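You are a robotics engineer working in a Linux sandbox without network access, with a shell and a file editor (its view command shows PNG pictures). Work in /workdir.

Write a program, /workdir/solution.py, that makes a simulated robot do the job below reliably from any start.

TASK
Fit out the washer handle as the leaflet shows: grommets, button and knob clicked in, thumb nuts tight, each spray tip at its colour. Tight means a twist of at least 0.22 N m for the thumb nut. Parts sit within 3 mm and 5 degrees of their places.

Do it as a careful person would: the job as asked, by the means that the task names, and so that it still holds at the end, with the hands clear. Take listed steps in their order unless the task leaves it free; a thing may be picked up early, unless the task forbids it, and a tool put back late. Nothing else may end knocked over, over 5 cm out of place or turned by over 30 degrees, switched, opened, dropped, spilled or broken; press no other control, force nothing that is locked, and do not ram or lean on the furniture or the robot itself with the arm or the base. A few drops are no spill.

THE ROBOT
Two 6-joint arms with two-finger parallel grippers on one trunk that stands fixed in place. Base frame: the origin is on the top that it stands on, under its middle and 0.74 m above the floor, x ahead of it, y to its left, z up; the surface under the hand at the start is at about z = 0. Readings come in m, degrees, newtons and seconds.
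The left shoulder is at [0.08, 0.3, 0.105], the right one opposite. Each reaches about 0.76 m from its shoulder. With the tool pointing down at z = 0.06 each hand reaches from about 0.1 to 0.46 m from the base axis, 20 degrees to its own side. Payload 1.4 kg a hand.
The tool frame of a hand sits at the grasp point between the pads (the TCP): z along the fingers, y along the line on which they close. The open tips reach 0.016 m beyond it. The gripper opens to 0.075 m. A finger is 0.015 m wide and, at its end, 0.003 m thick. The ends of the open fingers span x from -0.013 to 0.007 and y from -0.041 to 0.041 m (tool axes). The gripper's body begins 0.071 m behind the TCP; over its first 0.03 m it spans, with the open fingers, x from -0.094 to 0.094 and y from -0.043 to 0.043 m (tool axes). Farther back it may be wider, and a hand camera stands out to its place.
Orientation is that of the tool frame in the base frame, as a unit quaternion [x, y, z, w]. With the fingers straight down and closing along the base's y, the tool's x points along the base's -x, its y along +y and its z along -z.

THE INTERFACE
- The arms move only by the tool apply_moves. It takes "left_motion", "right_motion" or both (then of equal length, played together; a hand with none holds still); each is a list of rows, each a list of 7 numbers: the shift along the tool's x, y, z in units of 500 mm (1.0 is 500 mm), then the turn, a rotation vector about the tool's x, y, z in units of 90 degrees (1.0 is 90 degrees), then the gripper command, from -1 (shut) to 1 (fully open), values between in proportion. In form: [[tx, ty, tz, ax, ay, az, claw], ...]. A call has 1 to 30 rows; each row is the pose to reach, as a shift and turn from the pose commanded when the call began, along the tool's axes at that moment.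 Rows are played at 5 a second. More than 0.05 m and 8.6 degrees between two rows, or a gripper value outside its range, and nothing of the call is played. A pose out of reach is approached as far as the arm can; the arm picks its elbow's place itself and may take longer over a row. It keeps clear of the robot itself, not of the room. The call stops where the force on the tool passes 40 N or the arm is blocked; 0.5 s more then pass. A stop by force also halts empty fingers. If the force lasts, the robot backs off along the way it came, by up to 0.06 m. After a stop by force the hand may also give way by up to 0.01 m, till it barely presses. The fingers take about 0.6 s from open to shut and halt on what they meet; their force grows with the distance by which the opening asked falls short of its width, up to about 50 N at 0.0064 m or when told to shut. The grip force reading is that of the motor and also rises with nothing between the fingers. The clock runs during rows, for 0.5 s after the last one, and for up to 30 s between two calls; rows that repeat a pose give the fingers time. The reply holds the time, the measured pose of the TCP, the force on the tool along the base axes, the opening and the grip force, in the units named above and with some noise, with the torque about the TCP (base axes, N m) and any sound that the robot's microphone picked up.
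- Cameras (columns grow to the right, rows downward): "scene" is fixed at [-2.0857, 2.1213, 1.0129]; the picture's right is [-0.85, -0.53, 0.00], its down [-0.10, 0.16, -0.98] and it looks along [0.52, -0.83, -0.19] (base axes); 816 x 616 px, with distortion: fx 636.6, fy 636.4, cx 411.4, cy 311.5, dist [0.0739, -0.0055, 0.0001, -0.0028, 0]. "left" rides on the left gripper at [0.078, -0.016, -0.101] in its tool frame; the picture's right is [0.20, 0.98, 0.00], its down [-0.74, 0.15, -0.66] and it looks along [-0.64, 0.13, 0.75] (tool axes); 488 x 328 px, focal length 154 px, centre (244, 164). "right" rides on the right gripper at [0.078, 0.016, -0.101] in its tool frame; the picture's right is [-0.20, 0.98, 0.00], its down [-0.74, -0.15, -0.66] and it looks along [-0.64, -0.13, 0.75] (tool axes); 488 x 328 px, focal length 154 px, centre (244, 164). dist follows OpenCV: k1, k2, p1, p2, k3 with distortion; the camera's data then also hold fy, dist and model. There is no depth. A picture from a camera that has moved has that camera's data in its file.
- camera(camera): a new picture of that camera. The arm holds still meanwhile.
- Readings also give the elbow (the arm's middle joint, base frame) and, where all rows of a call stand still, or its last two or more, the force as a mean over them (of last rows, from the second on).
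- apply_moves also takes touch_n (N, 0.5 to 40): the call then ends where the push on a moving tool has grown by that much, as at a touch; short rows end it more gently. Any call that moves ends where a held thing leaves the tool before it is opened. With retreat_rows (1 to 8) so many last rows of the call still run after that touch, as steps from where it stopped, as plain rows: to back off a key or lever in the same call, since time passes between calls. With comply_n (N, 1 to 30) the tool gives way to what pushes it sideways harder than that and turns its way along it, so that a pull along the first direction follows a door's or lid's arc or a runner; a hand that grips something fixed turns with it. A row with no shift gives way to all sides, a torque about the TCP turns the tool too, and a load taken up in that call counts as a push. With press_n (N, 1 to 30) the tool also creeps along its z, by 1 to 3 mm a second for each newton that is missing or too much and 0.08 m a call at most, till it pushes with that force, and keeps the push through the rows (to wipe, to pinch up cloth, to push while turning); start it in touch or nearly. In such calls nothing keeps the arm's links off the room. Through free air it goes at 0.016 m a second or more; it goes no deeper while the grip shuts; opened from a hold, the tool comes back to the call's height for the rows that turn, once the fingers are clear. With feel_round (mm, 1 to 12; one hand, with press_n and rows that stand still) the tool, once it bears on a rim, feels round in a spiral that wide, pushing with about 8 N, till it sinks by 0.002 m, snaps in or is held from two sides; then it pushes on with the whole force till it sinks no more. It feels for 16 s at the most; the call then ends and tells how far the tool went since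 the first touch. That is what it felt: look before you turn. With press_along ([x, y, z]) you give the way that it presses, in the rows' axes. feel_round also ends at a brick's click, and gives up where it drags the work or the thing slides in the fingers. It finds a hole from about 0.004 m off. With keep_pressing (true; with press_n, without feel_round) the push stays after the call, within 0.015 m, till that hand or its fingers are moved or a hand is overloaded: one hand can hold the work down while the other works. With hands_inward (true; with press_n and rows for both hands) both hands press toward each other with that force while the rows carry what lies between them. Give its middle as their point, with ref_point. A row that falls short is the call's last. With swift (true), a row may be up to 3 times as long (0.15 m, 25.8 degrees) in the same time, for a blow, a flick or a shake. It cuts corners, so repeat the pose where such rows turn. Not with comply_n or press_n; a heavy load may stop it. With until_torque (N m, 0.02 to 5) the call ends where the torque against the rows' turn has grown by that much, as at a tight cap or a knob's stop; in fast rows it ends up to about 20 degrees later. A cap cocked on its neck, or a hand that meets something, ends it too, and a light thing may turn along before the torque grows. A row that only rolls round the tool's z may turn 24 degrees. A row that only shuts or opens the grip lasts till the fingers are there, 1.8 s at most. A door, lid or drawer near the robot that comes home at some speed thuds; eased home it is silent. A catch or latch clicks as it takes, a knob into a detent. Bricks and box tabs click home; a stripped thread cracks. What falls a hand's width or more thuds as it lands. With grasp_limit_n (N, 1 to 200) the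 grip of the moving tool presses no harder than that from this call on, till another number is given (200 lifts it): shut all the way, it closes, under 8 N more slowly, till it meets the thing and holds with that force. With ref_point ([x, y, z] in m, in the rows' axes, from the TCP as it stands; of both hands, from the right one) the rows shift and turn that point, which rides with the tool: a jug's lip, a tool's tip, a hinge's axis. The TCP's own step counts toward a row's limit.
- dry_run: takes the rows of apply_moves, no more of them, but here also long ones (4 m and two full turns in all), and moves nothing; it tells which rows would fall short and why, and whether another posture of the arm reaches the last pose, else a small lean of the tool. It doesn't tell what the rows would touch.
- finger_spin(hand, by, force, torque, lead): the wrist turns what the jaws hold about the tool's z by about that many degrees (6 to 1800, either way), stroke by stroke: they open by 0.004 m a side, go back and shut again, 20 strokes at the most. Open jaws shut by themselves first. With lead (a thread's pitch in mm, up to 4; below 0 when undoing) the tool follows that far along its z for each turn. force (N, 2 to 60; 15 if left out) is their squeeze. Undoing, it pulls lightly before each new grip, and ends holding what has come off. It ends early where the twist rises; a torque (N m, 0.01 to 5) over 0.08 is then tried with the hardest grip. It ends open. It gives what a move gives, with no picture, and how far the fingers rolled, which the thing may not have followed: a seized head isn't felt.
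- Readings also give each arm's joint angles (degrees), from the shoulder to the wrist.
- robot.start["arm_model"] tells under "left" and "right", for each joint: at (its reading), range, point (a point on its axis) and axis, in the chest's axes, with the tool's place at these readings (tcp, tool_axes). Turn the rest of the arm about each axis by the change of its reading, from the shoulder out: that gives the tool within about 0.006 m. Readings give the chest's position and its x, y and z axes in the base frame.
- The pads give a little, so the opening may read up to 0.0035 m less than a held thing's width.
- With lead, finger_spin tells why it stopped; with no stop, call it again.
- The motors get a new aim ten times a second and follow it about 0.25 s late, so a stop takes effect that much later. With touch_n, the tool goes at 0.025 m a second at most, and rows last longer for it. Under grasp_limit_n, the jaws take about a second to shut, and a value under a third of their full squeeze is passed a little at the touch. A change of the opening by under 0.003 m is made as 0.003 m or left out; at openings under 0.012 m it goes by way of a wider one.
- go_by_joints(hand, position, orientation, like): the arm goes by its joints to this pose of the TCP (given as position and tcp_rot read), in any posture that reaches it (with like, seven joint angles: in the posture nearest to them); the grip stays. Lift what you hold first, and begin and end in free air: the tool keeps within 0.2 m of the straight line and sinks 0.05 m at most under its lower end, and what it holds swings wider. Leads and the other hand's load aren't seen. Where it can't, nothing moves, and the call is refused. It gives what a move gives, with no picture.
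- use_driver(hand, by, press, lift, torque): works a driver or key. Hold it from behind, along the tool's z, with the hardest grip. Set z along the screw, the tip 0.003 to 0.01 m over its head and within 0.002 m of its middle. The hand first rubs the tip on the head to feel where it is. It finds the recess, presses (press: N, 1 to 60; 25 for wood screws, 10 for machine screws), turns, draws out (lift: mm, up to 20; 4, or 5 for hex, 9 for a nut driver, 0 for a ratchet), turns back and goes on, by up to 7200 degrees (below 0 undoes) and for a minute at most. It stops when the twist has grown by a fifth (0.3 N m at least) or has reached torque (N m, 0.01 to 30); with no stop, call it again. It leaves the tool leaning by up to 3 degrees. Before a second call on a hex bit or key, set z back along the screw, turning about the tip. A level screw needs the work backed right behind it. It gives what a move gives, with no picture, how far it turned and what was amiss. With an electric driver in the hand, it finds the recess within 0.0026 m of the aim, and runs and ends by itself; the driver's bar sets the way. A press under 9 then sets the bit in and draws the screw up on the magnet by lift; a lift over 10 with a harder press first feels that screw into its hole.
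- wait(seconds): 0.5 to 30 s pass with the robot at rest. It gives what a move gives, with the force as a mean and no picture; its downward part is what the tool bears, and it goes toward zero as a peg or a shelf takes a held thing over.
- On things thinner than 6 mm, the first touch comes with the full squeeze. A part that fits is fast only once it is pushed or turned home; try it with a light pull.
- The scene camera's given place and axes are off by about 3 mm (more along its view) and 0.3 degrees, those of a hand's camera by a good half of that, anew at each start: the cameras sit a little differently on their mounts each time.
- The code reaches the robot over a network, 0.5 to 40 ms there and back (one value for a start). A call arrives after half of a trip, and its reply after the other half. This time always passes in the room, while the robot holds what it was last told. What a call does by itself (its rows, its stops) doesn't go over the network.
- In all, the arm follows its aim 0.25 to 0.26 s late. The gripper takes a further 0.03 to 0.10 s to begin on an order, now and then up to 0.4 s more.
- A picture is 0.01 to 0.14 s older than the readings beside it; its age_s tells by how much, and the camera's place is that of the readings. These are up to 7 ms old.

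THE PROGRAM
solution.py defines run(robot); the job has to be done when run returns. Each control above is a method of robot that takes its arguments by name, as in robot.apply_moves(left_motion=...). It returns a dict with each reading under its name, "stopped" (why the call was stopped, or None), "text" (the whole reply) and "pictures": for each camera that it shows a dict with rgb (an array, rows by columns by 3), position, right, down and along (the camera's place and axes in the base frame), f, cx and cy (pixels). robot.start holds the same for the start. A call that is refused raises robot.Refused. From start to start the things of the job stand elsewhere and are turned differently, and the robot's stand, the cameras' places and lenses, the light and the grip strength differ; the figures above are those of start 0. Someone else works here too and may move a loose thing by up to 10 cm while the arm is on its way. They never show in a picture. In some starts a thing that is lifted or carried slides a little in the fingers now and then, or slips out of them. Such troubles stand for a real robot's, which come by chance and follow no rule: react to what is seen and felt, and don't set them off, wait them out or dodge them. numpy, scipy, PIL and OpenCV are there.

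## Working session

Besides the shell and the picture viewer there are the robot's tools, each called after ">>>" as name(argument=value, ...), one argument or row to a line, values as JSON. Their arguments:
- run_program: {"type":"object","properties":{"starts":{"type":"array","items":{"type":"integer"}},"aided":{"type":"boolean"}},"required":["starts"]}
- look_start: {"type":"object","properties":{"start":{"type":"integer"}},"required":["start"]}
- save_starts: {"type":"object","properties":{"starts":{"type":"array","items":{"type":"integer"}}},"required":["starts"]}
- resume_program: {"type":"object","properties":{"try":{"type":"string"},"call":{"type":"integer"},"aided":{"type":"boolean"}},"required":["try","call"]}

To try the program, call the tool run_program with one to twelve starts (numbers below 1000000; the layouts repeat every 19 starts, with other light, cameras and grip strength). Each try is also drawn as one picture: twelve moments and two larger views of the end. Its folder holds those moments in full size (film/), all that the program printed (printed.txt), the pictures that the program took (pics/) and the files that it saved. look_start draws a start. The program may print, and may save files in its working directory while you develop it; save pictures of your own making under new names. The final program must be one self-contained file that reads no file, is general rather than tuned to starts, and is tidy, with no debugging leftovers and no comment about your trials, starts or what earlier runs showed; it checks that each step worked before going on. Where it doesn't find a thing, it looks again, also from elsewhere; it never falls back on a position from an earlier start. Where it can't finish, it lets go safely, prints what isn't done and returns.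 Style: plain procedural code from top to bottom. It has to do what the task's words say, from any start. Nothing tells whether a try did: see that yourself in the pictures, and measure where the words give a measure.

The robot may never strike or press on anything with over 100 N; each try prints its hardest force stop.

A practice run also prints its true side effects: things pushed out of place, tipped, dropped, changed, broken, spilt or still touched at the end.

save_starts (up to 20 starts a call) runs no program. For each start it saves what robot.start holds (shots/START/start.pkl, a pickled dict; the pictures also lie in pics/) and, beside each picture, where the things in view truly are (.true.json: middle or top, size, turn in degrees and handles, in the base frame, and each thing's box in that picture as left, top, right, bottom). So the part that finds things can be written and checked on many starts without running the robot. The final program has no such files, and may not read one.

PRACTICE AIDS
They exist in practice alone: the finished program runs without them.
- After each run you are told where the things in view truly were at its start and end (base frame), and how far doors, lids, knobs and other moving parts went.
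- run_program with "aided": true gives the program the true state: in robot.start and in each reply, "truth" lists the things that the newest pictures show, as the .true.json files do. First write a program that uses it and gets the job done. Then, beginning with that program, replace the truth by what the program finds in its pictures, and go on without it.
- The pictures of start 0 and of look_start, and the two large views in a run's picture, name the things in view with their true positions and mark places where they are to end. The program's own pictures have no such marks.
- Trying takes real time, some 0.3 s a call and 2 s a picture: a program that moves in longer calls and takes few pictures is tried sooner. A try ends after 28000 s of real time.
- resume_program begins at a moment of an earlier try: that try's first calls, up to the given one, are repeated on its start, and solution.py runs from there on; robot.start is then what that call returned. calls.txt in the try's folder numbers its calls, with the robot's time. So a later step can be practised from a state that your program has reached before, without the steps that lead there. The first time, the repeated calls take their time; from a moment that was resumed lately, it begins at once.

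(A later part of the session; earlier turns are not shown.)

```bash
cd /workdir; cat > show_truth.py <<'E'
import json,sys
for s in range(19):
    t=json.load(open(f'shots/{s}/pics/000_scene.true.json'))['things']
    print('== start',s)
    for o in t:
        if 'shirt' in o['name'] : continue
        print('  ',o['name'],o['centre'],o.get('size'),o.get('yaw'),o.get('tilt'),o.get('foot_top_z'), {k:v for k,v in o.items() if k not in('name','centre','size','yaw','tilt','foot_top_z','box')})
E
python3 show_truth.py | head -330; python3 -c "
import pickle
d=pickle.load(open('shots/0/start.pkl','rb'))
for k,v in d.items():
    if k!='pictures': print(k,v)
print({k:{a:(b if a!='rgb' else b.shape) for a,b in v.items()} for k,v in d['pictures'].items()})
"
```

```text
== start 0
   washer handle [0.289, 0.24, 0.037] [0.414, 0.287, 0.061] -90.0 0 [0.006, 0.067] {}
   spray tip [0.36, -0.1, 0.033] [0.021, 0.021, 0.034] -90.0 0 [0.016, 0.05] {}
   spray tip [0.341, -0.137, 0.029] [0.021, 0.021, 0.034] 57.0 0 [0.012, 0.046] {}
   spray tip [0.21, -0.1, 0.033] [0.021, 0.021, 0.034] -90.0 0 [0.016, 0.05] {}
   hose hook [0.07, 0.601, 0.016] [0.032, 0.102, 0.055] -71.0 90 [0.0, 0.032] {}
   gun holder [0.246, 0.671, 0.039] [0.044, 0.082, 0.052] -31.0 21 [-0.001, 0.08] {}
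   grommet [0.428, -0.066, 0.02] [0.027, 0.027, 0.015] 51.0 0 [0.012, 0.027] {}
   thumb nut [0.177, 0.551, 0.021] [0.034, 0.034, 0.018] 11.0 0 [0.012, 0.03] {}
   thumb nut [0.266, 0.553, 0.021] [0.034, 0.034, 0.018] -134.0 0 [0.012, 0.03] {}
   stop button [0.361, 0.576, 0.024] [0.027, 0.027, 0.024] 117.0 0 [0.012, 0.036] {}
   soap knob [0.406, 0.652, 0.021] [0.03, 0.03, 0.018] 64.0 0 [0.012, 0.03] {}
   handle panel leaflet [0.563, 0.258, 0.133] [0.42, 0.193, 0.265] -91.0 0 [0.0, 0.265] {}
   handle board [0.285, 0.24, 0.016] [0.86, 0.32, 0.032] -90.0 0 [0.0, 0.032] {}
== start 1
   washer handle [0.339, 0.09, 0.037] [0.414, 0.287, 0.061] -90.0 0 [0.006, 0.067] {}
   spray tip [0.325, -0.296, 0.029] [0.021, 0.021, 0.034] -104.0 0 [0.012, 0.046] {}
   spray tip [0.408, -0.229, 0.033] [0.021, 0.021, 0.034] 10.0 3 [0.015, 0.05] {}
   spray tip [0.131, -0.238, 0.017] [0.021, 0.021, 0.034] 179.0 0 [0.0, 0.034] {}
   spray tip [0.36, -0.25, 0.033] [0.021, 0.021, 0.034] -90.0 0 [0.016, 0.05] {}
   spray tip [0.262, -0.229, 0.033] [0.021, 0.021, 0.034] -50.0 2 [0.015, 0.05] {}
   hose hook [0.152, 0.416, 0.035] [0.032, 0.102, 0.055] 71.0 16 [-0.006, 0.076] {}
   gun holder [0.383, 0.35, 0.038] [0.044, 0.082, 0.052] -90.0 0 [0.012, 0.064] {}
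   tip cleaner [0.393, -0.295, 0.033] [0.015, 0.015, 0.042] 14.0 0 [0.012, 0.054] {}
   grommet [0.219, -0.145, 0.02] [0.027, 0.027, 0.015] -176.0 0 [0.012, 0.027] {}
   grommet [0.308, -0.211, 0.02] [0.027, 0.027, 0.015] -176.0 0 [0.012, 0.027] {}
   grommet [0.335, -0.17, 0.02] [0.027, 0.027, 0.015] -90.0 0 [0.012, 0.027] {}
   grommet [0.395, -0.17, 0.02] [0.027, 0.027, 0.015] -90.0 0 [0.012, 0.027] {}
   grommet [0.438, -0.173, 0.02] [0.027, 0.027, 0.015] -15.0 0 [0.012, 0.027] {}
   thumb nut [0.26, 0.511, 0.021] [0.034, 0.034, 0.018] 60.0 0 [0.012, 0.03] {}
   thumb nut [0.301, 0.44, 0.021] [0.034, 0.034, 0.018] -27.0 0 [0.012, 0.03] {}
== start 2
   washer handle [0.339, 0.09, 0.037] [0.414, 0.287, 0.061] -90.0 0 [0.006, 0.067] {}
   spray tip [0.321, -0.293, 0.029] [0.021, 0.021, 0.034] 120.0 0 [0.012, 0.046] {}
   spray tip [0.41, -0.25, 0.033] [0.021, 0.021, 0.034] -90.0 0 [0.016, 0.05] {}
   spray tip [0.393, -0.293, 0.029] [0.021, 0.021, 0.034] 90.0 0 [0.012, 0.046] {}
   spray tip [0.26, -0.25, 0.033] [0.021, 0.021, 0.034] -90.0 0 [0.016, 0.05] {}
   hose hook [0.134, 0.469, 0.028] [0.032, 0.102, 0.055] 170.0 0 [0.0, 0.055] {}
   gun holder [0.383, 0.35, 0.038] [0.044, 0.082, 0.052] -90.0 0 [0.012, 0.064] {}
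   tip cleaner [0.511, -0.147, 0.021] [0.015, 0.015, 0.042] -26.0 0 [0.0, 0.042] {}
   grommet [0.215, -0.15, 0.02] [0.027, 0.027, 0.015] 176.0 0 [0.012, 0.027] {}
   grommet [0.275, -0.17, 0.02] [0.027, 0.027, 0.015] -90.0 0 [0.012, 0.027] {}
   grommet [0.328, -0.21, 0.02] [0.027, 0.027, 0.015] 2.0 0 [0.012, 0.027] {}
   grommet [0.395, -0.17, 0.02] [0.027, 0.027, 0.015] -90.0 0 [0.012, 0.027] {}
   grommet [0.447, -0.208, 0.02] [0.027, 0.027, 0.015] 127.0 0 [0.012, 0.027] {}
   thumb nut [0.242, 0.4, 0.021] [0.034, 0.034, 0.018] 43.0 0 [0.012, 0.03] {}
   thumb nut [0.331, 0.454, 0.021] [0.034, 0.034, 0.018] -81.0 0 [0.012, 0.03] {}
   stop button [0.365, 0.516, 0.024] [0.027, 0.027, 0.024] 8.0 0 [0.012, 0.036] {}
== start 3
   washer handle [0.339, -0.01, 0.037] [0.414, 0.287, 0.061] -90.0 0 [0.006, 0.067] {}
   spray tip [0.296, -0.327, 0.032] [0.021, 0.021, 0.034] 86.0 10 [0.013, 0.05] {}
   spray tip [0.41, -0.35, 0.033] [0.021, 0.021, 0.034] -90.0 0 [0.016, 0.05] {}
   spray tip [0.36, -0.35, 0.033] [0.021, 0.021, 0.034] -90.0 0 [0.016, 0.05] {}
   hose hook [0.253, 0.25, 0.04] [0.032, 0.102, 0.055] -90.0 0 [0.012, 0.067] {}
   gun holder [0.403, 0.249, 0.038] [0.044, 0.082, 0.052] 84.0 0 [0.012, 0.064] {}
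   tip cleaner [0.383, -0.387, 0.033] [0.015, 0.015, 0.042] 9.0 0 [0.012, 0.054] {}
   grommet [0.335, -0.27, 0.02] [0.027, 0.027, 0.015] -90.0 0 [0.012, 0.027] {}
   grommet [0.395, -0.27, 0.02] [0.027, 0.027, 0.015] -90.0 0 [0.012, 0.027] {}
   grommet [0.455, -0.27, 0.02] [0.027, 0.027, 0.015] -90.0 0 [0.012, 0.027] {}
   thumb nut [0.15, 0.276, 0.009] [0.034, 0.034, 0.018] 175.0 0 [0.0, 0.018] {}
   thumb nut [0.29, 0.33, 0.021] [0.034, 0.034, 0.018] -90.0 0 [0.012, 0.03] {}
   stop button [0.31, 0.418, 0.024] [0.027, 0.027, 0.024] -35.0 0 [0.012, 0.036] {}
   soap knob [0.425, 0.381, 0.021] [0.03, 0.03, 0.018] -4.0 0 [0.012, 0.03] {}
   handle board [0.335, -0.01, 0.016] [0.86, 0.32, 0.032] -90.0 0 [0.0, 0.032] {}
== start 4
   washer handle [0.339, 0.14, 0.037] [0.414, 0.287, 0.061] -90.0 0 [0.006, 0.067] {}
   spray tip [0.336, -0.238, 0.029] [0.021, 0.021, 0.034] -67.0 0 [0.012, 0.046] {}
   spray tip [0.382, -0.234, 0.029] [0.021, 0.021, 0.034] -3.0 0 [0.012, 0.046] {}
   spray tip [0.365, -0.173, 0.029] [0.021, 0.021, 0.034] 71.0 0 [0.012, 0.046] {}
   spray tip [0.26, -0.2, 0.033] [0.021, 0.021, 0.034] -90.0 0 [0.016, 0.05] {}
   hose hook [0.232, 0.433, 0.04] [0.032, 0.102, 0.055] 103.0 0 [0.012, 0.067] {}
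   gun holder [0.443, 0.387, 0.038] [0.044, 0.082, 0.052] -89.0 0 [0.012, 0.064] {}
   tip cleaner [0.439, -0.268, 0.033] [0.015, 0.015, 0.042] -172.0 0 [0.012, 0.054] {}
   grommet [0.275, -0.12, 0.02] [0.027, 0.027, 0.015] -90.0 0 [0.012, 0.027] {}
   grommet [0.335, -0.12, 0.02] [0.027, 0.027, 0.015] -90.0 0 [0.012, 0.027] {}
   grommet [0.4, -0.094, 0.02] [0.027, 0.027, 0.015] 92.0 0 [0.012, 0.027] {}
   grommet [0.446, -0.144, 0.02] [0.027, 0.027, 0.015] -160.0 0 [0.012, 0.027] {}
   thumb nut [0.274, 0.527, 0.021] [0.034, 0.034, 0.018] -164.0 0 [0.012, 0.03] {}
   thumb nut [0.339, 0.504, 0.021] [0.034, 0.034, 0.018] 22.0 0 [0.012, 0.03] {}
   stop button [0.361, 0.589, 0.013] [0.027, 0.027, 0.024] -127.0 69 [-0.007, 0.032] {}
   soap knob [0.493, 0.528, 0.021] [0.03, 0.03, 0.018] 146.0 0 [0.012, 0.03] {}
== start 5
   washer handle [0.339, 0.09, 0.037] [0.414, 0.287, 0.061] -90.0 0 [0.006, 0.067] {}
   spray tip [0.425, -0.281, 0.029] [0.021, 0.021, 0.034] 119.0 0 [0.012, 0.046] {}
   spray tip [0.355, -0.212, 0.029] [0.021, 0.021, 0.034] -167.0 0 [0.012, 0.046] {}
   hose hook [0.124, 0.448, 0.028] [0.032, 0.102, 0.055] -161.0 0 [0.0, 0.055] {}
   gun holder [0.457, 0.476, 0.038] [0.044, 0.082, 0.052] -16.0 0 [0.012, 0.064] {}
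   tip cleaner [0.342, -0.298, 0.033] [0.015, 0.015, 0.042] -65.0 0 [0.012, 0.054] {}
   grommet [0.333, -0.15, 0.02] [0.027, 0.027, 0.015] 132.0 0 [0.012, 0.027] {}
   grommet [0.392, -0.158, 0.02] [0.027, 0.027, 0.015] -113.0 0 [0.012, 0.027] {}
   grommet [0.455, -0.17, 0.02] [0.027, 0.027, 0.015] -90.0 0 [0.012, 0.027] {}
   thumb nut [0.257, 0.347, 0.021] [0.034, 0.034, 0.018] 74.0 0 [0.012, 0.03] {}
   thumb nut [0.311, 0.478, 0.021] [0.034, 0.034, 0.018] -97.0 0 [0.012, 0.03] {}
   stop button [0.342, 0.42, 0.024] [0.027, 0.027, 0.024] 20.0 0 [0.012, 0.036] {}
   soap knob [0.484, 0.334, 0.021] [0.03, 0.03, 0.018] -75.0 0 [0.012, 0.03] {}
   handle board [0.335, 0.09, 0.016] [0.86, 0.32, 0.032] -90.0 0 [0.0, 0.032] {}
   handle panel leaflet [0.618, 0.103, 0.133] [0.42, 0.193, 0.265] -89.0 0 [0.0, 0.265] {}
== start 6
   washer handle [0.339, 0.09, 0.037] [0.414, 0.287, 0.061] -90.0 0 [0.006, 0.067] {}
   spray tip [0.332, -0.291, 0.029] [0.021, 0.021, 0.034] -64.0 0 [0.012, 0.046] {}
   spray tip [0.396, -0.296, 0.029] [0.021, 0.021, 0.034] -59.0 0 [0.012, 0.046] {}
   spray tip [0.163, -0.288, 0.017] [0.021, 0.021, 0.034] -66.0 0 [0.0, 0.034] {}
   spray tip [0.36, -0.25, 0.033] [0.021, 0.021, 0.034] -90.0 0 [0.016, 0.05] {}
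   hose hook [0.289, 0.507, 0.04] [0.032, 0.102, 0.055] 62.0 0 [0.012, 0.067] {}
   gun holder [0.487, 0.506, 0.038] [0.044, 0.082, 0.052] 95.0 0 [0.012, 0.064] {}
   tip cleaner [0.467, -0.332, 0.019] [0.015, 0.015, 0.042] 9.0 90 [0.009, 0.03] {}
   grommet [0.15, -0.23, 0.008] [0.027, 0.027, 0.015] -50.0 0 [0.0, 0.015] {}
   grommet [0.335, -0.17, 0.02] [0.027, 0.027, 0.015] -90.0 0 [0.012, 0.027] {}
   grommet [0.395, -0.17, 0.02] [0.027, 0.027, 0.015] -90.0 0 [0.012, 0.027] {}
   grommet [0.479, -0.169, 0.02] [0.027, 0.027, 0.015] -143.0 0 [0.012, 0.027] {}
   thumb nut [0.212, 0.378, 0.021] [0.034, 0.034, 0.018] 162.0 0 [0.012, 0.03] {}
   thumb nut [0.31, 0.41, 0.021] [0.034, 0.034, 0.018] 25.0 0 [0.012, 0.03] {}
   stop button [0.378, 0.433, 0.024] [0.027, 0.027, 0.024] -116.0 0 [0.012, 0.036] {}
   soap knob [0.442, 0.331, 0.021] [0.03, 0.03, 0.018] -91.0 0 [0.012, 0.03] {}
== start 7
   washer handle [0.339, 0.09, 0.037] [0.414, 0.287, 0.061] -90.0 0 [0.006, 0.067] {}
   spray tip [0.302, -0.21, 0.029] [0.021, 0.021, 0.034] -11.0 0 [0.012, 0.046] {}
   spray tip [0.382, -0.22, 0.029] [0.021, 0.021, 0.034] -49.0 0 [0.012, 0.046] {}
   spray tip [0.161, -0.261, 0.017] [0.021, 0.021, 0.034] 5.0 0 [0.0, 0.034] {}
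   spray tip [0.34, -0.295, 0.029] [0.021, 0.021, 0.034] 10.0 0 [0.012, 0.046] {}
   hose hook [0.204, 0.39, 0.04] [0.032, 0.102, 0.055] -99.0 0 [0.012, 0.067] {}
   gun holder [0.368, 0.52, 0.038] [0.044, 0.082, 0.052] 177.0 0 [0.012, 0.064] {}
   tip cleaner [0.406, -0.308, 0.033] [0.015, 0.015, 0.042] -125.0 0 [0.012, 0.054] {}
   grommet [0.335, -0.17, 0.02] [0.027, 0.027, 0.015] -90.0 0 [0.012, 0.027] {}
   grommet [0.392, -0.144, 0.02] [0.027, 0.027, 0.015] -4.0 0 [0.012, 0.027] {}
   grommet [0.455, -0.17, 0.02] [0.027, 0.027, 0.015] -90.0 0 [0.012, 0.027] {}
   thumb nut [0.212, 0.46, 0.021] [0.034, 0.034, 0.018] -156.0 0 [0.012, 0.03] {}
   thumb nut [0.294, 0.537, 0.016] [0.034, 0.034, 0.018] 178.0 90 [-0.007, 0.04] {}
   stop button [0.326, 0.422, 0.024] [0.027, 0.027, 0.024] 103.0 0 [0.012, 0.036] {}
   soap knob [0.418, 0.333, 0.021] [0.03, 0.03, 0.018] 37.0 0 [0.012, 0.03] {}
== start 8
   washer handle [0.337, 0.095, 0.037] [0.414, 0.287, 0.061] -89.0 0 [0.006, 0.067] {}
   spray tip [0.318, -0.282, 0.029] [0.021, 0.021, 0.034] -22.0 0 [0.012, 0.046] {}
   spray tip [0.447, -0.292, 0.029] [0.021, 0.021, 0.034] 158.0 0 [0.012, 0.046] {}
   spray tip [0.213, -0.294, 0.029] [0.021, 0.021, 0.034] 150.0 0 [0.012, 0.046] {}
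   spray tip [0.361, -0.224, 0.033] [0.021, 0.021, 0.034] -26.0 2 [0.015, 0.05] {}
   spray tip [0.262, -0.246, 0.033] [0.021, 0.021, 0.034] -89.0 0 [0.016, 0.05] {}
   hose hook [0.269, 0.351, 0.04] [0.032, 0.102, 0.055] -92.0 0 [0.012, 0.067] {}
   gun holder [0.486, 0.394, 0.038] [0.044, 0.082, 0.052] 3.0 0 [0.012, 0.064] {}
   tip cleaner [0.413, -0.342, 0.021] [0.015, 0.015, 0.042] 116.0 0 [0.0, 0.042] {}
   grommet [0.158, -0.174, 0.011] [0.027, 0.027, 0.015] -147.0 60 [-0.008, 0.03] {}
   grommet [0.267, -0.163, 0.02] [0.027, 0.027, 0.015] -179.0 0 [0.012, 0.027] {}
   grommet [0.369, -0.184, 0.02] [0.027, 0.027, 0.015] 175.0 0 [0.012, 0.027] {}
   grommet [0.419, -0.203, 0.02] [0.027, 0.027, 0.015] -90.0 0 [0.012, 0.027] {}
   grommet [0.486, -0.154, 0.02] [0.027, 0.027, 0.015] -159.0 0 [0.012, 0.027] {}
   thumb nut [0.151, 0.436, 0.009] [0.034, 0.034, 0.018] 45.0 0 [0.0, 0.018] {}
   thumb nut [0.299, 0.466, 0.021] [0.034, 0.034, 0.018] 128.0 0 [0.012, 0.03] {}
== start 9
   washer handle [0.339, 0.09, 0.037] [0.414, 0.287, 0.061] -90.0 0 [0.006, 0.067] {}
   spray tip [0.339, -0.213, 0.029] [0.021, 0.021, 0.034] -75.0 0 [0.012, 0.046] {}
   spray tip [0.451, -0.22, 0.029] [0.021, 0.021, 0.034] 19.0 0 [0.012, 0.046] {}
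   spray tip [0.36, -0.25, 0.033] [0.021, 0.021, 0.034] -90.0 0 [0.016, 0.05] {}
   hose hook [0.253, 0.35, 0.04] [0.032, 0.102, 0.055] -90.0 0 [0.012, 0.067] {}
   gun holder [0.279, 0.511, 0.038] [0.044, 0.082, 0.052] -71.0 0 [0.012, 0.064] {}
   tip cleaner [0.368, -0.294, 0.033] [0.015, 0.015, 0.042] 150.0 0 [0.012, 0.054] {}
   grommet [0.32, -0.165, 0.02] [0.027, 0.027, 0.015] 114.0 0 [0.012, 0.027] {}
   grommet [0.395, -0.196, 0.02] [0.027, 0.027, 0.015] -22.0 0 [0.012, 0.027] {}
   grommet [0.479, -0.156, 0.02] [0.027, 0.027, 0.015] -36.0 0 [0.012, 0.027] {}
   thumb nut [0.238, 0.435, 0.021] [0.034, 0.034, 0.018] 24.0 0 [0.012, 0.03] {}
   thumb nut [0.344, 0.438, 0.021] [0.034, 0.034, 0.018] -108.0 0 [0.012, 0.03] {}
   stop button [0.392, 0.419, 0.024] [0.027, 0.027, 0.024] -93.0 0 [0.012, 0.036] {}
   soap knob [0.45, 0.34, 0.021] [0.03, 0.03, 0.018] -35.0 0 [0.012, 0.03] {}
   handle board [0.335, 0.09, 0.016] [0.86, 0.32, 0.032] -90.0 0 [0.0, 0.032] {}
== start 10
   washer handle [0.339, 0.19, 0.037] [0.414, 0.287, 0.061] -90.0 0 [0.006, 0.067] {}
   spray tip [0.418, -0.195, 0.029] [0.021, 0.021, 0.034] 166.0 0 [0.012, 0.046] {}
   spray tip [0.36, -0.15, 0.033] [0.021, 0.021, 0.034] -90.0 0 [0.016, 0.05] {}
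   hose hook [0.105, 0.487, 0.028] [0.032, 0.102, 0.055] -89.0 0 [0.0, 0.055] {}
   gun holder [0.416, 0.47, 0.038] [0.044, 0.082, 0.052] 86.0 0 [0.012, 0.064] {}
   tip cleaner [0.389, -0.245, 0.021] [0.015, 0.015, 0.042] -57.0 0 [0.0, 0.042] {}
   grommet [0.335, -0.07, 0.02] [0.027, 0.027, 0.015] -90.0 0 [0.012, 0.027] {}
   grommet [0.395, -0.07, 0.02] [0.027, 0.027, 0.015] -90.0 0 [0.012, 0.027] {}
   grommet [0.474, -0.047, 0.02] [0.027, 0.027, 0.015] 5.0 0 [0.012, 0.027] {}
   thumb nut [0.205, 0.573, 0.021] [0.034, 0.034, 0.018] -38.0 0 [0.012, 0.03] {}
   thumb nut [0.318, 0.581, 0.021] [0.034, 0.034, 0.018] -173.0 0 [0.012, 0.03] {}
   stop button [0.402, 0.632, 0.013] [0.027, 0.027, 0.024] 53.0 70 [-0.007, 0.032] {}
   soap knob [0.504, 0.508, 0.016] [0.03, 0.03, 0.018] 30.0 41 [-0.003, 0.036] {}
   handle board [0.335, 0.19, 0.016] [0.86, 0.32, 0.032] -90.0 0 [0.0, 0.032] {}
   handle panel leaflet [0.615, 0.19, 0.133] [0.42, 0.193, 0.265] -90.0 0 [0.0, 0.265] {}
== start 11
   washer handle [0.34, 0.096, 0.037] [0.414, 0.287, 0.061] -91.0 0 [0.006, 0.067] {}
   spray tip [0.404, -0.205, 0.029] [0.021, 0.021, 0.034] 2.0 0 [0.012, 0.046] {}
   spray tip [0.361, -0.21, 0.029] [0.021, 0.021, 0.034] 67.0 0 [0.012, 0.046] {}
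   spray tip [0.258, -0.191, 0.029] [0.021, 0.021, 0.034] 62.0 0 [0.012, 0.046] {}
   hose hook [0.231, 0.381, 0.04] [0.032, 0.102, 0.055] 86.0 0 [0.012, 0.067] {}
   gun holder [0.387, 0.356, 0.038] [0.044, 0.082, 0.052] -91.0 0 [0.012, 0.064] {}
   tip cleaner [0.336, -0.295, 0.033] [0.015, 0.015, 0.042] 111.0 0 [0.012, 0.054] {}
   grommet [0.333, -0.164, 0.02] [0.027, 0.027, 0.015] -91.0 0 [0.012, 0.027] {}
   grommet [0.393, -0.165, 0.02] [0.027, 0.027, 0.015] -91.0 0 [0.012, 0.027] {}
   grommet [0.453, -0.165, 0.02] [0.027, 0.027, 0.015] -91.0 0 [0.012, 0.027] {}
   thumb nut [0.131, 0.452, 0.009] [0.034, 0.034, 0.018] -20.0 0 [0.0, 0.018] {}
   thumb nut [0.309, 0.518, 0.021] [0.034, 0.034, 0.018] -79.0 0 [0.012, 0.03] {}
   stop button [0.363, 0.458, 0.024] [0.027, 0.027, 0.024] -3.0 0 [0.012, 0.036] {}
   soap knob [0.411, 0.487, 0.021] [0.03, 0.03, 0.018] 51.0 0 [0.012, 0.03] {}
   handle board [0.336, 0.096, 0.016] [0.86, 0.32, 0.032] -91.0 0 [0.0, 0.032] {}
== start 12
   washer handle [0.339, 0.14, 0.037] [0.414, 0.287, 0.061] -90.0 0 [0.006, 0.067] {}
   spray tip [0.31, -0.2, 0.033] [0.021, 0.021, 0.034] -90.0 0 [0.016, 0.05] {}
   spray tip [0.41, -0.2, 0.033] [0.021, 0.021, 0.034] -90.0 0 [0.016, 0.05] {}
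   spray tip [0.339, -0.236, 0.029] [0.021, 0.021, 0.034] -174.0 0 [0.012, 0.046] {}
   hose hook [0.131, 0.446, 0.032] [0.032, 0.102, 0.055] 40.0 9 [-0.003, 0.067] {}
   gun holder [0.414, 0.54, 0.038] [0.044, 0.082, 0.052] -53.0 0 [0.012, 0.064] {}
   tip cleaner [0.38, -0.235, 0.033] [0.015, 0.015, 0.042] -26.0 0 [0.012, 0.054] {}
   grommet [0.335, -0.12, 0.02] [0.027, 0.027, 0.015] -90.0 0 [0.012, 0.027] {}
   grommet [0.353, -0.17, 0.02] [0.027, 0.027, 0.015] 22.0 0 [0.012, 0.027] {}
   grommet [0.484, -0.114, 0.02] [0.027, 0.027, 0.015] -58.0 0 [0.012, 0.027] {}
   thumb nut [0.135, 0.517, 0.009] [0.034, 0.034, 0.018] 31.0 0 [0.0, 0.018] {}
   thumb nut [0.29, 0.48, 0.021] [0.034, 0.034, 0.018] -90.0 0 [0.012, 0.03] {}
   stop button [0.324, 0.543, 0.024] [0.027, 0.027, 0.024] -54.0 0 [0.012, 0.036] {}
   soap knob [0.462, 0.446, 0.021] [0.03, 0.03, 0.018] -59.0 0 [0.012, 0.03] {}
   handle board [0.335, 0.14, 0.016] [0.86, 0.32, 0.032] -90.0 0 [0.0, 0.032] {}
== start 13
   washer handle [0.339, 0.19, 0.037] [0.414, 0.287, 0.061] -90.0 0 [0.006, 0.067] {}
   spray tip [0.345, -0.197, 0.029] [0.021, 0.021, 0.034] -119.0 0 [0.012, 0.046] {}
   spray tip [0.41, -0.15, 0.033] [0.021, 0.021, 0.034] -90.0 0 [0.016, 0.05] {}
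   spray tip [0.382, -0.196, 0.029] [0.021, 0.021, 0.034] -2.0 0 [0.012, 0.046] {}
   hose hook [0.252, 0.452, 0.04] [0.032, 0.102, 0.055] 88.0 0 [0.012, 0.067] {}
   gun holder [0.468, 0.61, 0.038] [0.044, 0.082, 0.052] 83.0 0 [0.012, 0.064] {}
   tip cleaner [0.484, -0.178, 0.033] [0.015, 0.015, 0.042] -169.0 0 [0.012, 0.054] {}
   grommet [0.335, -0.07, 0.02] [0.027, 0.027, 0.015] -90.0 0 [0.012, 0.027] {}
   grommet [0.409, -0.055, 0.02] [0.027, 0.027, 0.015] 134.0 0 [0.012, 0.027] {}
   grommet [0.455, -0.07, 0.02] [0.027, 0.027, 0.015] -90.0 0 [0.012, 0.027] {}
   thumb nut [0.222, 0.596, 0.021] [0.034, 0.034, 0.018] -92.0 0 [0.012, 0.03] {}
   thumb nut [0.304, 0.589, 0.021] [0.034, 0.034, 0.018] 118.0 0 [0.012, 0.03] {}
   stop button [0.351, 0.658, 0.012] [0.027, 0.027, 0.024] 129.0 180 [0.0, 0.024] {}
   soap knob [0.489, 0.515, 0.021] [0.03, 0.03, 0.018] -167.0 0 [0.012, 0.03] {}
   handle board [0.335, 0.19, 0.016] [0.86, 0.32, 0.032] -90.0 0 [0.0, 0.032] {}
   handle panel leaflet [0.615, 0.201, 0.133] [0.42, 0.193, 0.265] -89.0 0 [0.0, 0.265] {}
== start 14
   washer handle [0.339, 0.04, 0.037] [0.414, 0.287, 0.061] -90.0 0 [0.006, 0.067] {}
   spray tip [0.301, -0.266, 0.029] [0.021, 0.021, 0.034] 60.0 0 [0.012, 0.046] {}
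   spray tip [0.417, -0.347, 0.029] [0.021, 0.021, 0.034] 87.0 0 [0.012, 0.046] {}
   spray tip [0.352, -0.344, 0.029] [0.021, 0.021, 0.034] 64.0 0 [0.012, 0.046] {}
   hose hook [0.196, 0.305, 0.04] [0.032, 0.102, 0.055] 103.0 0 [0.012, 0.067] {}
   gun holder [0.3, 0.434, 0.038] [0.044, 0.082, 0.052] 90.0 0 [0.012, 0.064] {}
   tip cleaner [0.365, -0.389, 0.033] [0.015, 0.015, 0.042] 11.0 0 [0.012, 0.054] {}
   grommet [0.275, -0.22, 0.02] [0.027, 0.027, 0.015] -90.0 0 [0.012, 0.027] {}
   grommet [0.352, -0.214, 0.02] [0.027, 0.027, 0.015] -90.0 0 [0.012, 0.027] {}
   grommet [0.412, -0.241, 0.02] [0.027, 0.027, 0.015] -159.0 0 [0.012, 0.027] {}
   grommet [0.485, -0.242, 0.02] [0.027, 0.027, 0.015] 42.0 0 [0.012, 0.027] {}
   thumb nut [0.187, 0.406, 0.021] [0.034, 0.034, 0.018] 176.0 0 [0.012, 0.03] {}
   thumb nut [0.29, 0.38, 0.021] [0.034, 0.034, 0.018] -90.0 0 [0.012, 0.03] {}
   stop button [0.377, 0.428, 0.024] [0.027, 0.027, 0.024] 119.0 0 [0.012, 0.036] {}
   soap knob [0.537, 0.314, 0.009] [0.03, 0.03, 0.018] -140.0 180 [0.0, 0.018] {}
== start 15
   washer handle [0.339, -0.01, 0.037] [0.414, 0.287, 0.061] -90.0 0 [0.006, 0.067] {}
   spray tip [0.302, -0.383, 0.029] [0.021, 0.021, 0.034] -39.0 0 [0.012, 0.046] {}
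   spray tip [0.41, -0.35, 0.033] [0.021, 0.021, 0.034] -90.0 0 [0.016, 0.05] {}
   spray tip [0.392, -0.398, 0.029] [0.021, 0.021, 0.034] -144.0 0 [0.012, 0.046] {}
   hose hook [0.157, 0.228, 0.028] [0.032, 0.102, 0.055] 1.0 0 [0.0, 0.055] {}
   gun holder [0.449, 0.282, 0.038] [0.044, 0.082, 0.052] 161.0 0 [0.012, 0.064] {}
   tip cleaner [0.34, -0.289, 0.033] [0.015, 0.015, 0.042] -57.0 0 [0.012, 0.054] {}
   grommet [0.291, -0.296, 0.02] [0.027, 0.027, 0.015] 106.0 0 [0.012, 0.027] {}
   grommet [0.338, -0.248, 0.02] [0.027, 0.027, 0.015] 6.0 0 [0.012, 0.027] {}
   grommet [0.398, -0.295, 0.02] [0.027, 0.027, 0.015] 111.0 0 [0.012, 0.027] {}
   grommet [0.468, -0.317, 0.02] [0.027, 0.027, 0.015] -127.0 0 [0.012, 0.027] {}
   thumb nut [0.2, 0.416, 0.021] [0.034, 0.034, 0.018] -30.0 0 [0.012, 0.03] {}
   thumb nut [0.328, 0.412, 0.021] [0.034, 0.034, 0.018] -42.0 0 [0.012, 0.03] {}
   stop button [0.403, 0.407, 0.024] [0.027, 0.027, 0.024] -21.0 0 [0.012, 0.036] {}
   soap knob [0.486, 0.38, 0.021] [0.03, 0.03, 0.018] 148.0 0 [0.012, 0.03] {}
== start 16
   washer handle [0.339, 0.09, 0.037] [0.414, 0.287, 0.061] -90.0 0 [0.006, 0.067] {}
   spray tip [0.316, -0.28, 0.029] [0.021, 0.021, 0.034] 70.0 0 [0.012, 0.046] {}
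   spray tip [0.41, -0.25, 0.033] [0.021, 0.021, 0.034] -90.0 0 [0.016, 0.05] {}
   spray tip [0.124, -0.25, 0.017] [0.021, 0.021, 0.034] 75.0 180 [0.0, 0.034] {}
   spray tip [0.36, -0.25, 0.033] [0.021, 0.021, 0.034] -90.0 0 [0.016, 0.05] {}
   spray tip [0.26, -0.25, 0.033] [0.021, 0.021, 0.034] -90.0 0 [0.016, 0.05] {}
   hose hook [0.152, 0.487, 0.028] [0.032, 0.102, 0.055] 0.0 0 [0.0, 0.055] {}
   gun holder [0.383, 0.35, 0.038] [0.044, 0.082, 0.052] -90.0 0 [0.012, 0.064] {}
   tip cleaner [0.347, -0.215, 0.033] [0.015, 0.015, 0.042] -2.0 0 [0.012, 0.054] {}
   grommet [0.147, -0.125, 0.008] [0.027, 0.027, 0.015] 152.0 0 [0.0, 0.015] {}
   grommet [0.278, -0.191, 0.02] [0.027, 0.027, 0.015] -149.0 0 [0.012, 0.027] {}
   grommet [0.335, -0.17, 0.02] [0.027, 0.027, 0.015] -90.0 0 [0.012, 0.027] {}
   grommet [0.422, -0.195, 0.02] [0.027, 0.027, 0.015] -179.0 0 [0.012, 0.027] {}
   grommet [0.473, -0.177, 0.02] [0.027, 0.027, 0.015] 138.0 0 [0.012, 0.027] {}
   thumb nut [0.29, 0.43, 0.021] [0.034, 0.034, 0.018] -90.0 0 [0.012, 0.03] {}
   stop button [0.318, 0.495, 0.024] [0.027, 0.027, 0.024] 133.0 0 [0.012, 0.036] {}
== start 17
   washer handle [0.339, 0.09, 0.037] [0.414, 0.287, 0.061] -90.0 0 [0.006, 0.067] {}
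   spray tip [0.332, -0.293, 0.023] [0.021, 0.021, 0.034] -179.0 90 [0.01, 0.036] {}
   spray tip [0.423, -0.279, 0.029] [0.021, 0.021, 0.034] -74.0 0 [0.012, 0.046] {}
   spray tip [0.376, -0.293, 0.029] [0.021, 0.021, 0.034] -41.0 0 [0.012, 0.046] {}
   hose hook [0.202, 0.484, 0.04] [0.032, 0.102, 0.055] -95.0 0 [0.012, 0.067] {}
   gun holder [0.437, 0.411, 0.038] [0.044, 0.082, 0.052] -30.0 0 [0.012, 0.064] {}
   grommet [0.361, -0.219, 0.02] [0.027, 0.027, 0.015] -80.0 0 [0.012, 0.027] {}
   grommet [0.387, -0.162, 0.02] [0.027, 0.027, 0.015] 75.0 0 [0.012, 0.027] {}
   grommet [0.455, -0.17, 0.02] [0.027, 0.027, 0.015] -90.0 0 [0.012, 0.027] {}
   thumb nut [0.19, 0.372, 0.021] [0.034, 0.034, 0.018] -29.0 0 [0.012, 0.03] {}
   thumb nut [0.29, 0.43, 0.021] [0.034, 0.034, 0.018] -90.0 0 [0.012, 0.03] {}
   stop button [0.34, 0.44, 0.024] [0.027, 0.027, 0.024] -55.0 0 [0.012, 0.036] {}
   soap knob [0.4, 0.509, 0.021] [0.03, 0.03, 0.018] -159.0 0 [0.012, 0.03] {}
   handle board [0.335, 0.09, 0.016] [0.86, 0.32, 0.032] -90.0 0 [0.0, 0.032] {}
   handle panel leaflet [0.617, 0.105, 0.133] [0.42, 0.193, 0.265] -90.0 0 [0.0, 0.265] {}
== start 18
   washer handle [0.289, 0.24, 0.037] [0.414, 0.287, 0.061] -90.0 0 [0.006, 0.067] {}
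   spray tip [0.359, -0.127, 0.029] [0.021, 0.021, 0.034] -79.0 0 [0.012, 0.046] {}
   hose hook [0.077, 0.528, 0.028] [0.032, 0.102, 0.055] -123.0 0 [0.0, 0.055] {}
   gun holder [0.284, 0.652, 0.038] [0.044, 0.082, 0.052] 64.0 0 [0.012, 0.064] {}
   thumb nut [0.129, 0.632, 0.021] [0.034, 0.034, 0.018] -57.0 0 [0.012, 0.03] {}
   thumb nut [0.242, 0.559, 0.021] [0.034, 0.034, 0.018] 74.0 0 [0.012, 0.03] {}
   stop button [0.327, 0.546, 0.024] [0.027, 0.027, 0.024] -135.0 0 [0.012, 0.036] {}
   soap knob [0.443, 0.646, 0.021] [0.03, 0.03, 0.018] -130.0 0 [0.012, 0.03] {}
   handle board [0.285, 0.24, 0.016] [0.86, 0.32, 0.032] -90.0 0 [0.0, 0.032] {}
   handle panel leaflet [0.566, 0.211, 0.133] [0.42, 0.193, 0.265] -90.0 0 [0.0, 0.265] {}
stopped None
text clock: 0.0
left_position: [0.3978, 0.2949, 0.1042]
left_tcp_rot: [-0.002, 1.0, -0.005, -0.005]
left_ft_force: [0.2, 0.3, -0.3]
left_torque: [0.03, -0.01, 0.02]
left_gripper_width: 0.0749
left_grip_force: 0.0
left_joint angles: [0.5, 25.2, 0.0, 78.6, 76.9, 89.4, 0.7]
left_elbow: [0.1918, 0.2988, 0.344]
right_position: [0.3979, -0.295, 0.1215]
right_tcp_rot: [0.002, 1.0, 0.004, -0.01]
right_ft_force: [0.1, 0.2, -1.0]
right_torque: [0.01, 0.01, 0.0]
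right_gripper_width: 0.0749
right_grip_force: 0.1
right_joint angles: [0.5, 25.9, 0.0, 73.7, 81.5, 89.5, 0.8]
right_elbow: [0.195, -0.2989, 0.3429]
chest position: [0.0002, 0.0001, 0.105]
chest axes: [[1.0, 0.0, 0.0], [0.0, 1.0, 0.0], [0.0, 0.0, 1.0]]
clock 0.0
left_position [0.3978, 0.2949, 0.1042]
left_tcp_rot [-0.002, 1.0, -0.005, -0.005]
left_ft_force [0.2, 0.3, -0.3]
left_torque [0.03, -0.01, 0.02]
left_gripper_width 0.0749
left_grip_force 0.0
left_joint angles [0.5, 25.2, 0.0, 78.6, 76.9, 89.4, 0.7]
left_elbow [0.1918, 0.2988, 0.344]
right_position [0.3979, -0.295, 0.1215]
right_tcp_rot [0.002, 1.0, 0.004, -0.01]
right_ft_force [0.1, 0.2, -1.0]
right_torque [0.01, 0.01, 0.0]
right_gripper_width 0.0749
right_grip_force 0.1
right_joint angles [0.5, 25.9, 0.0, 73.7, 81.5, 89.5, 0.8]
right_elbow [0.195, -0.2989, 0.3429]
chest position [0.0002, 0.0001, 0.105]
chest axes [[1.0, 0.0, 0.0], [0.0, 1.0, 0.0], [0.0, 0.0, 1.0]]
arm_model {'left': {'at': [0.49, 25.16, 0.0, 78.57, 76.9, 89.4, 0.72], 'range': [[-148.0, 173.0], [-88.0, 118.0], [0.0, 0.0], [2.0, 175.0], [-88.0, 88.0], [2.0, 178.0], [-118.0, 118.0]], 'point': [[0.06, 0.3, -0.0409], [0.08, 0.2998, 0.0], [0.08, 0.2998, 0.0], [0.1922, 0.2989, 0.239], [0.4445, 0.2967, 0.2391], [0.4832, 0.2964, 0.1647], [0.4433, 0.2964, 0.1298]], 'axis': [[0.0, 0.0, -1.0], [0.0085, 1.0, 0.0], [0.0, 0.0, 0.0], [0.0085, 1.0, 0.0], [0.0085, 1.0, 0.0], [0.9999, -0.0085, -0.0111], [0.0112, 0.0104, 0.9999]], 'slides': [False, False, False, False, False, False, False], 'tcp': [0.3978, 0.2948, -0.0007], 'tool_axes': [[-0.9999, -0.0041, 0.0112], [-0.0042, 0.9999, -0.0104], [-0.0112, -0.0104, -0.9999]]}, 'right': {'at': [0.53, 25.87, 0.0, 73.71, 81.55, 89.5, 0.76], 'range': [[-148.0, 173.0], [-88.0, 118.0], [0.0, 0.0], [2.0, 175.0], [-88.0, 88.0],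 [2.0, 178.0], [-118.0, 118.0]], 'point': [[0.06, -0.3, -0.0409], [0.08, -0.2998, 0.0], [0.08, -0.2998, 0.0], [0.1952, -0.2987, 0.2376], [0.4467, -0.2964, 0.256], [0.4848, -0.2961, 0.1813], [0.4446, -0.2961, 0.1467]], 'axis': [[0.0, 0.0, 1.0], [-0.0092, 1.0, 0.0], [0.0, 0.0, 0.0], [-0.0092, 1.0, 0.0], [-0.0092, 1.0, 0.0], [-0.9998, -0.0092, 0.0195], [-0.0196, 0.0086, -0.9998]], 'slides': [False, False, False, False, False, False, False], 'tcp': [0.398, -0.2948, 0.0166], 'tool_axes': [[-0.9998, 0.004, 0.0197], [0.0042, 1.0, 0.0085], [-0.0196, 0.0086, -0.9998]]}}
{'scene': {'position': array([-2.0857,  2.1213,  1.0129]), 'right': array([-0.8471, -0.5314,  0.    ]), 'down': array([-0.0998,  0.1591, -0.9822]), 'along': array([ 0.522 , -0.832 , -0.1878]), 'f': 636.6, 'cx': 411.4, 'cy': 311.5, 'fy': 636.4, 'dist': array([ 0.0739, -0.0055,  0.0001, -0.0028,  0.    ]), 'model': 'radial', 'age_s': 0.056, 'rgb': (616, 816, 3)}, 'right': {'position': array([ 0.3221, -0.2796,  0.2245]), 'right': array([0.2087, 0.9779, 0.0032]), 'down': array([ 0.7503, -0.1622,  0.6409]), 'along': array([ 0.6273, -0.1314, -0.7676]), 'f': 154.5, 'cx': 244.0, 'cy': 164.0, 'age_s': 0.019, 'rgb': (328, 488, 3)}, 'left': {'position': array([0.3216, 0.2789, 0.2062]), 'right': array([-0.2052,  0.9787, -0.009 ]), 'down': array([0.7458, 0.1623, 0.6462]), 'along': array([ 0.6339,  0.1259, -0.7631]), 'f': 154.5, 'cx': 244.0, 'cy': 164.0, 'age_s': 0.022, 'rgb': (328, 488, 3)}}
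```

```bash
cd /workdir; cat > mont.py <<'E'
import sys,cv2,numpy as np
def mont(files,out,cols=3,scale=1.0,labels=None):
    ims=[cv2.imread(f) if isinstance(f,str) else f for f in files]
    h=max(i.shape[0] for i in ims); w=max(i.shape[1] for i in ims)
    rows=(len(ims)+cols-1)//cols
    M=np.zeros((int(h*scale)*rows,int(w*scale)*cols,3),np.uint8)
    for k,i in enumerate(ims):
        i=cv2.resize(i,(int(i.shape[1]*scale),int(i.shape[0]*scale)),interpolation=cv2.INTER_CUBIC if scale>1 else cv2.INTER_AREA)
        lab=labels[k] if labels else (files[k][-26:] if isinstance(files[k],str) else str(k))
        cv2.putText(i,lab,(3,i.shape[0]-6),0,0.45,(0,255,255),1)
        y=(k//cols)*int(h*scale); x=(k%cols)*int(w*scale)
        M[y:y+i.shape[0],x:x+i.shape[1]]=i
    cv2.imwrite(out,M)
if __name__=='__main__':
    mont(sys.argv[4:],sys.argv[1],int(sys.argv[2]),float(sys.argv[3]))
E
python3 mont.py /tmp/m.png 4 0.9 $(for i in 0 1 2 3 4 5 6 7; do echo shots/$i/pics/000_right.png shots/$i/pics/000_left.png; done)
```

```text
(no output)
```

View /tmp/m.png

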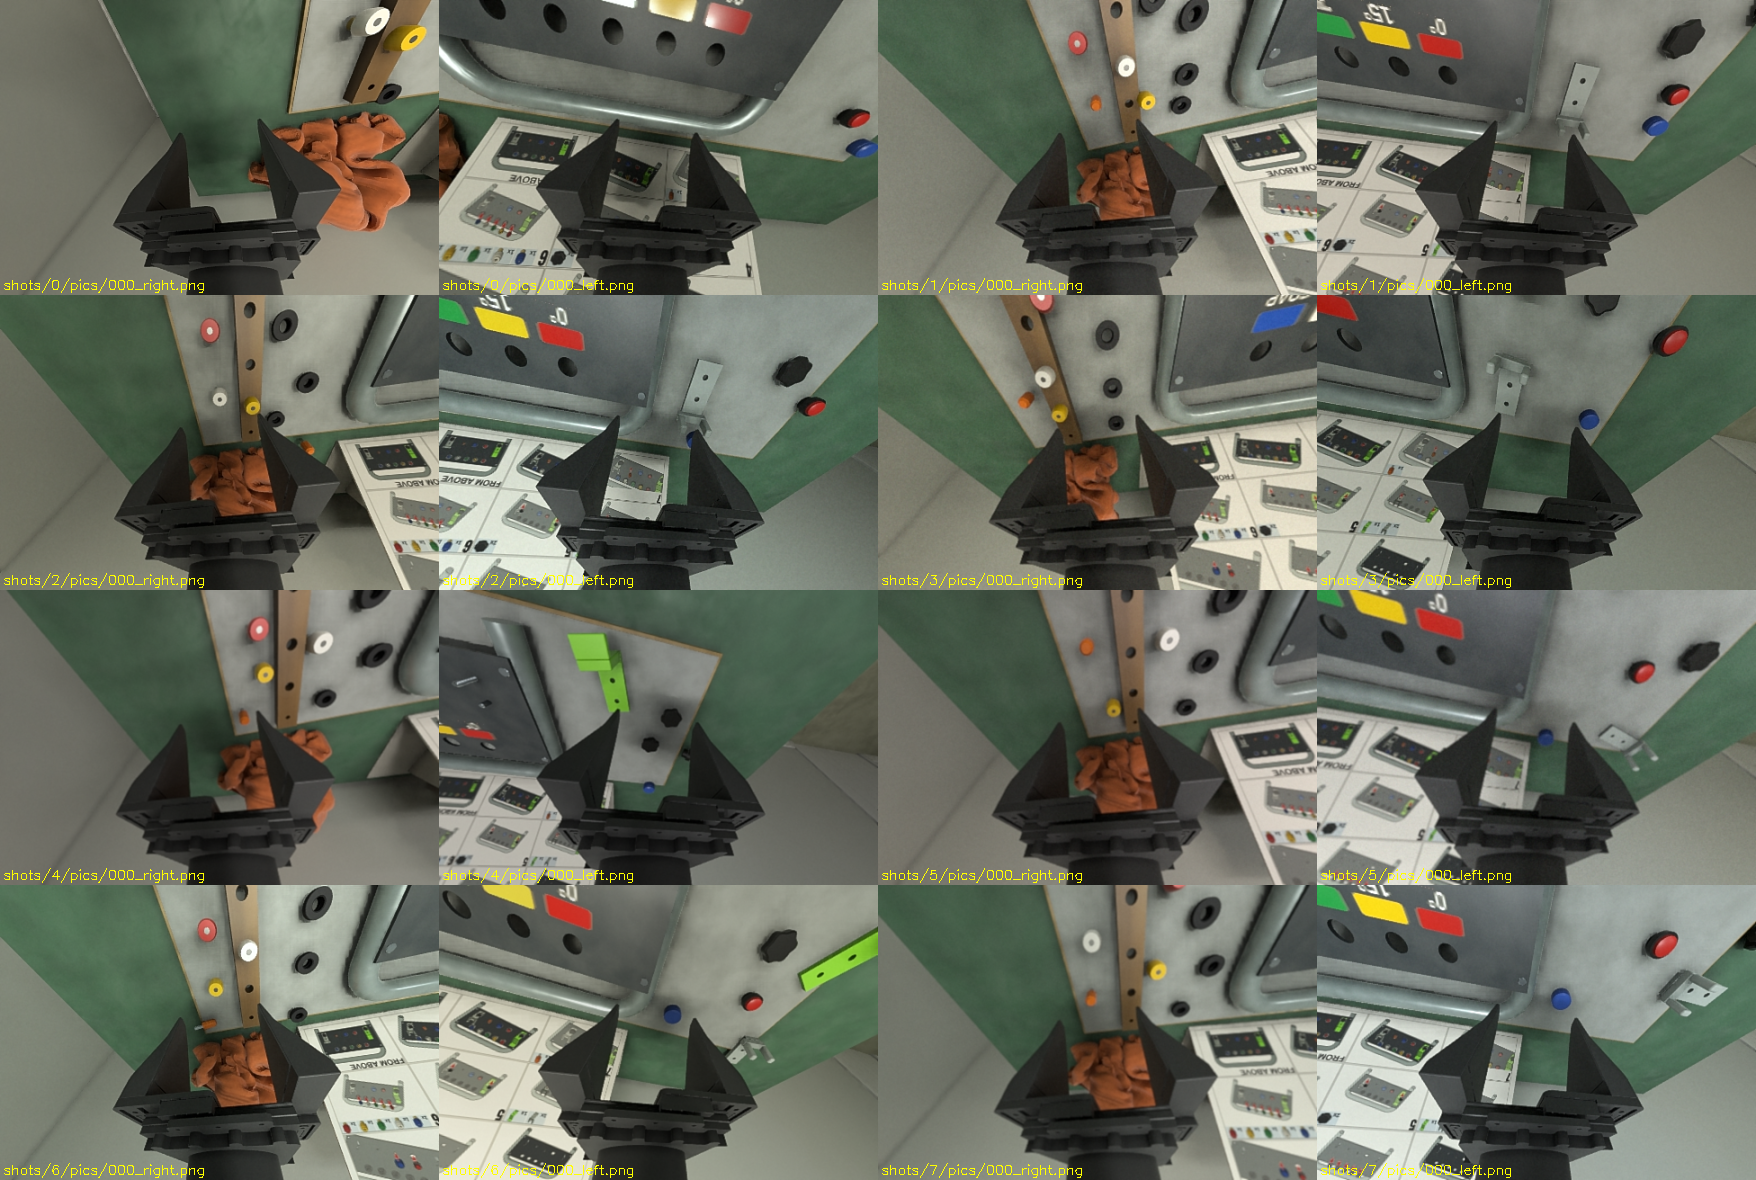

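>>> look_start(
  start=1,
)

```text
clock: 0.0
left_position: [0.3979, 0.294, 0.1145]
left_tcp_rot: [-0.002, 1.0, -0.007, -0.004]
left_ft_force: [-1.1, -1.0, 0.5]
left_torque: [-0.02, 0.0, 0.01]
left_gripper_width: 0.075
left_grip_force: 0.0
left_joint angles: [0.6, 25.1, 0.0, 76.3, 79.1, 89.2, 0.7]
left_elbow: [0.192, 0.299, 0.3441]
right_position: [0.3979, -0.2951, 0.1219]
right_tcp_rot: [-0.008, 1.0, 0.006, -0.011]
right_ft_force: [-0.1, 0.1, 0.4]
right_torque: [-0.01, -0.03, 0.01]
right_gripper_width: 0.075
right_grip_force: 0.1
right_joint angles: [0.5, 25.9, 0.0, 73.6, 81.7, 89.3, -0.3]
right_elbow: [0.195, -0.2989, 0.3418]
chest position: [-0.0, 0.0002, 0.1052]
chest axes: [[1.0, 0.0, 0.0], [0.0, 1.0, 0.0], [0.0, 0.0, 1.0]]
pictures: runs/002_start1/pics/000_scene.png, runs/002_start1/pics/000_right.png, runs/002_start1/pics/000_left.png
```

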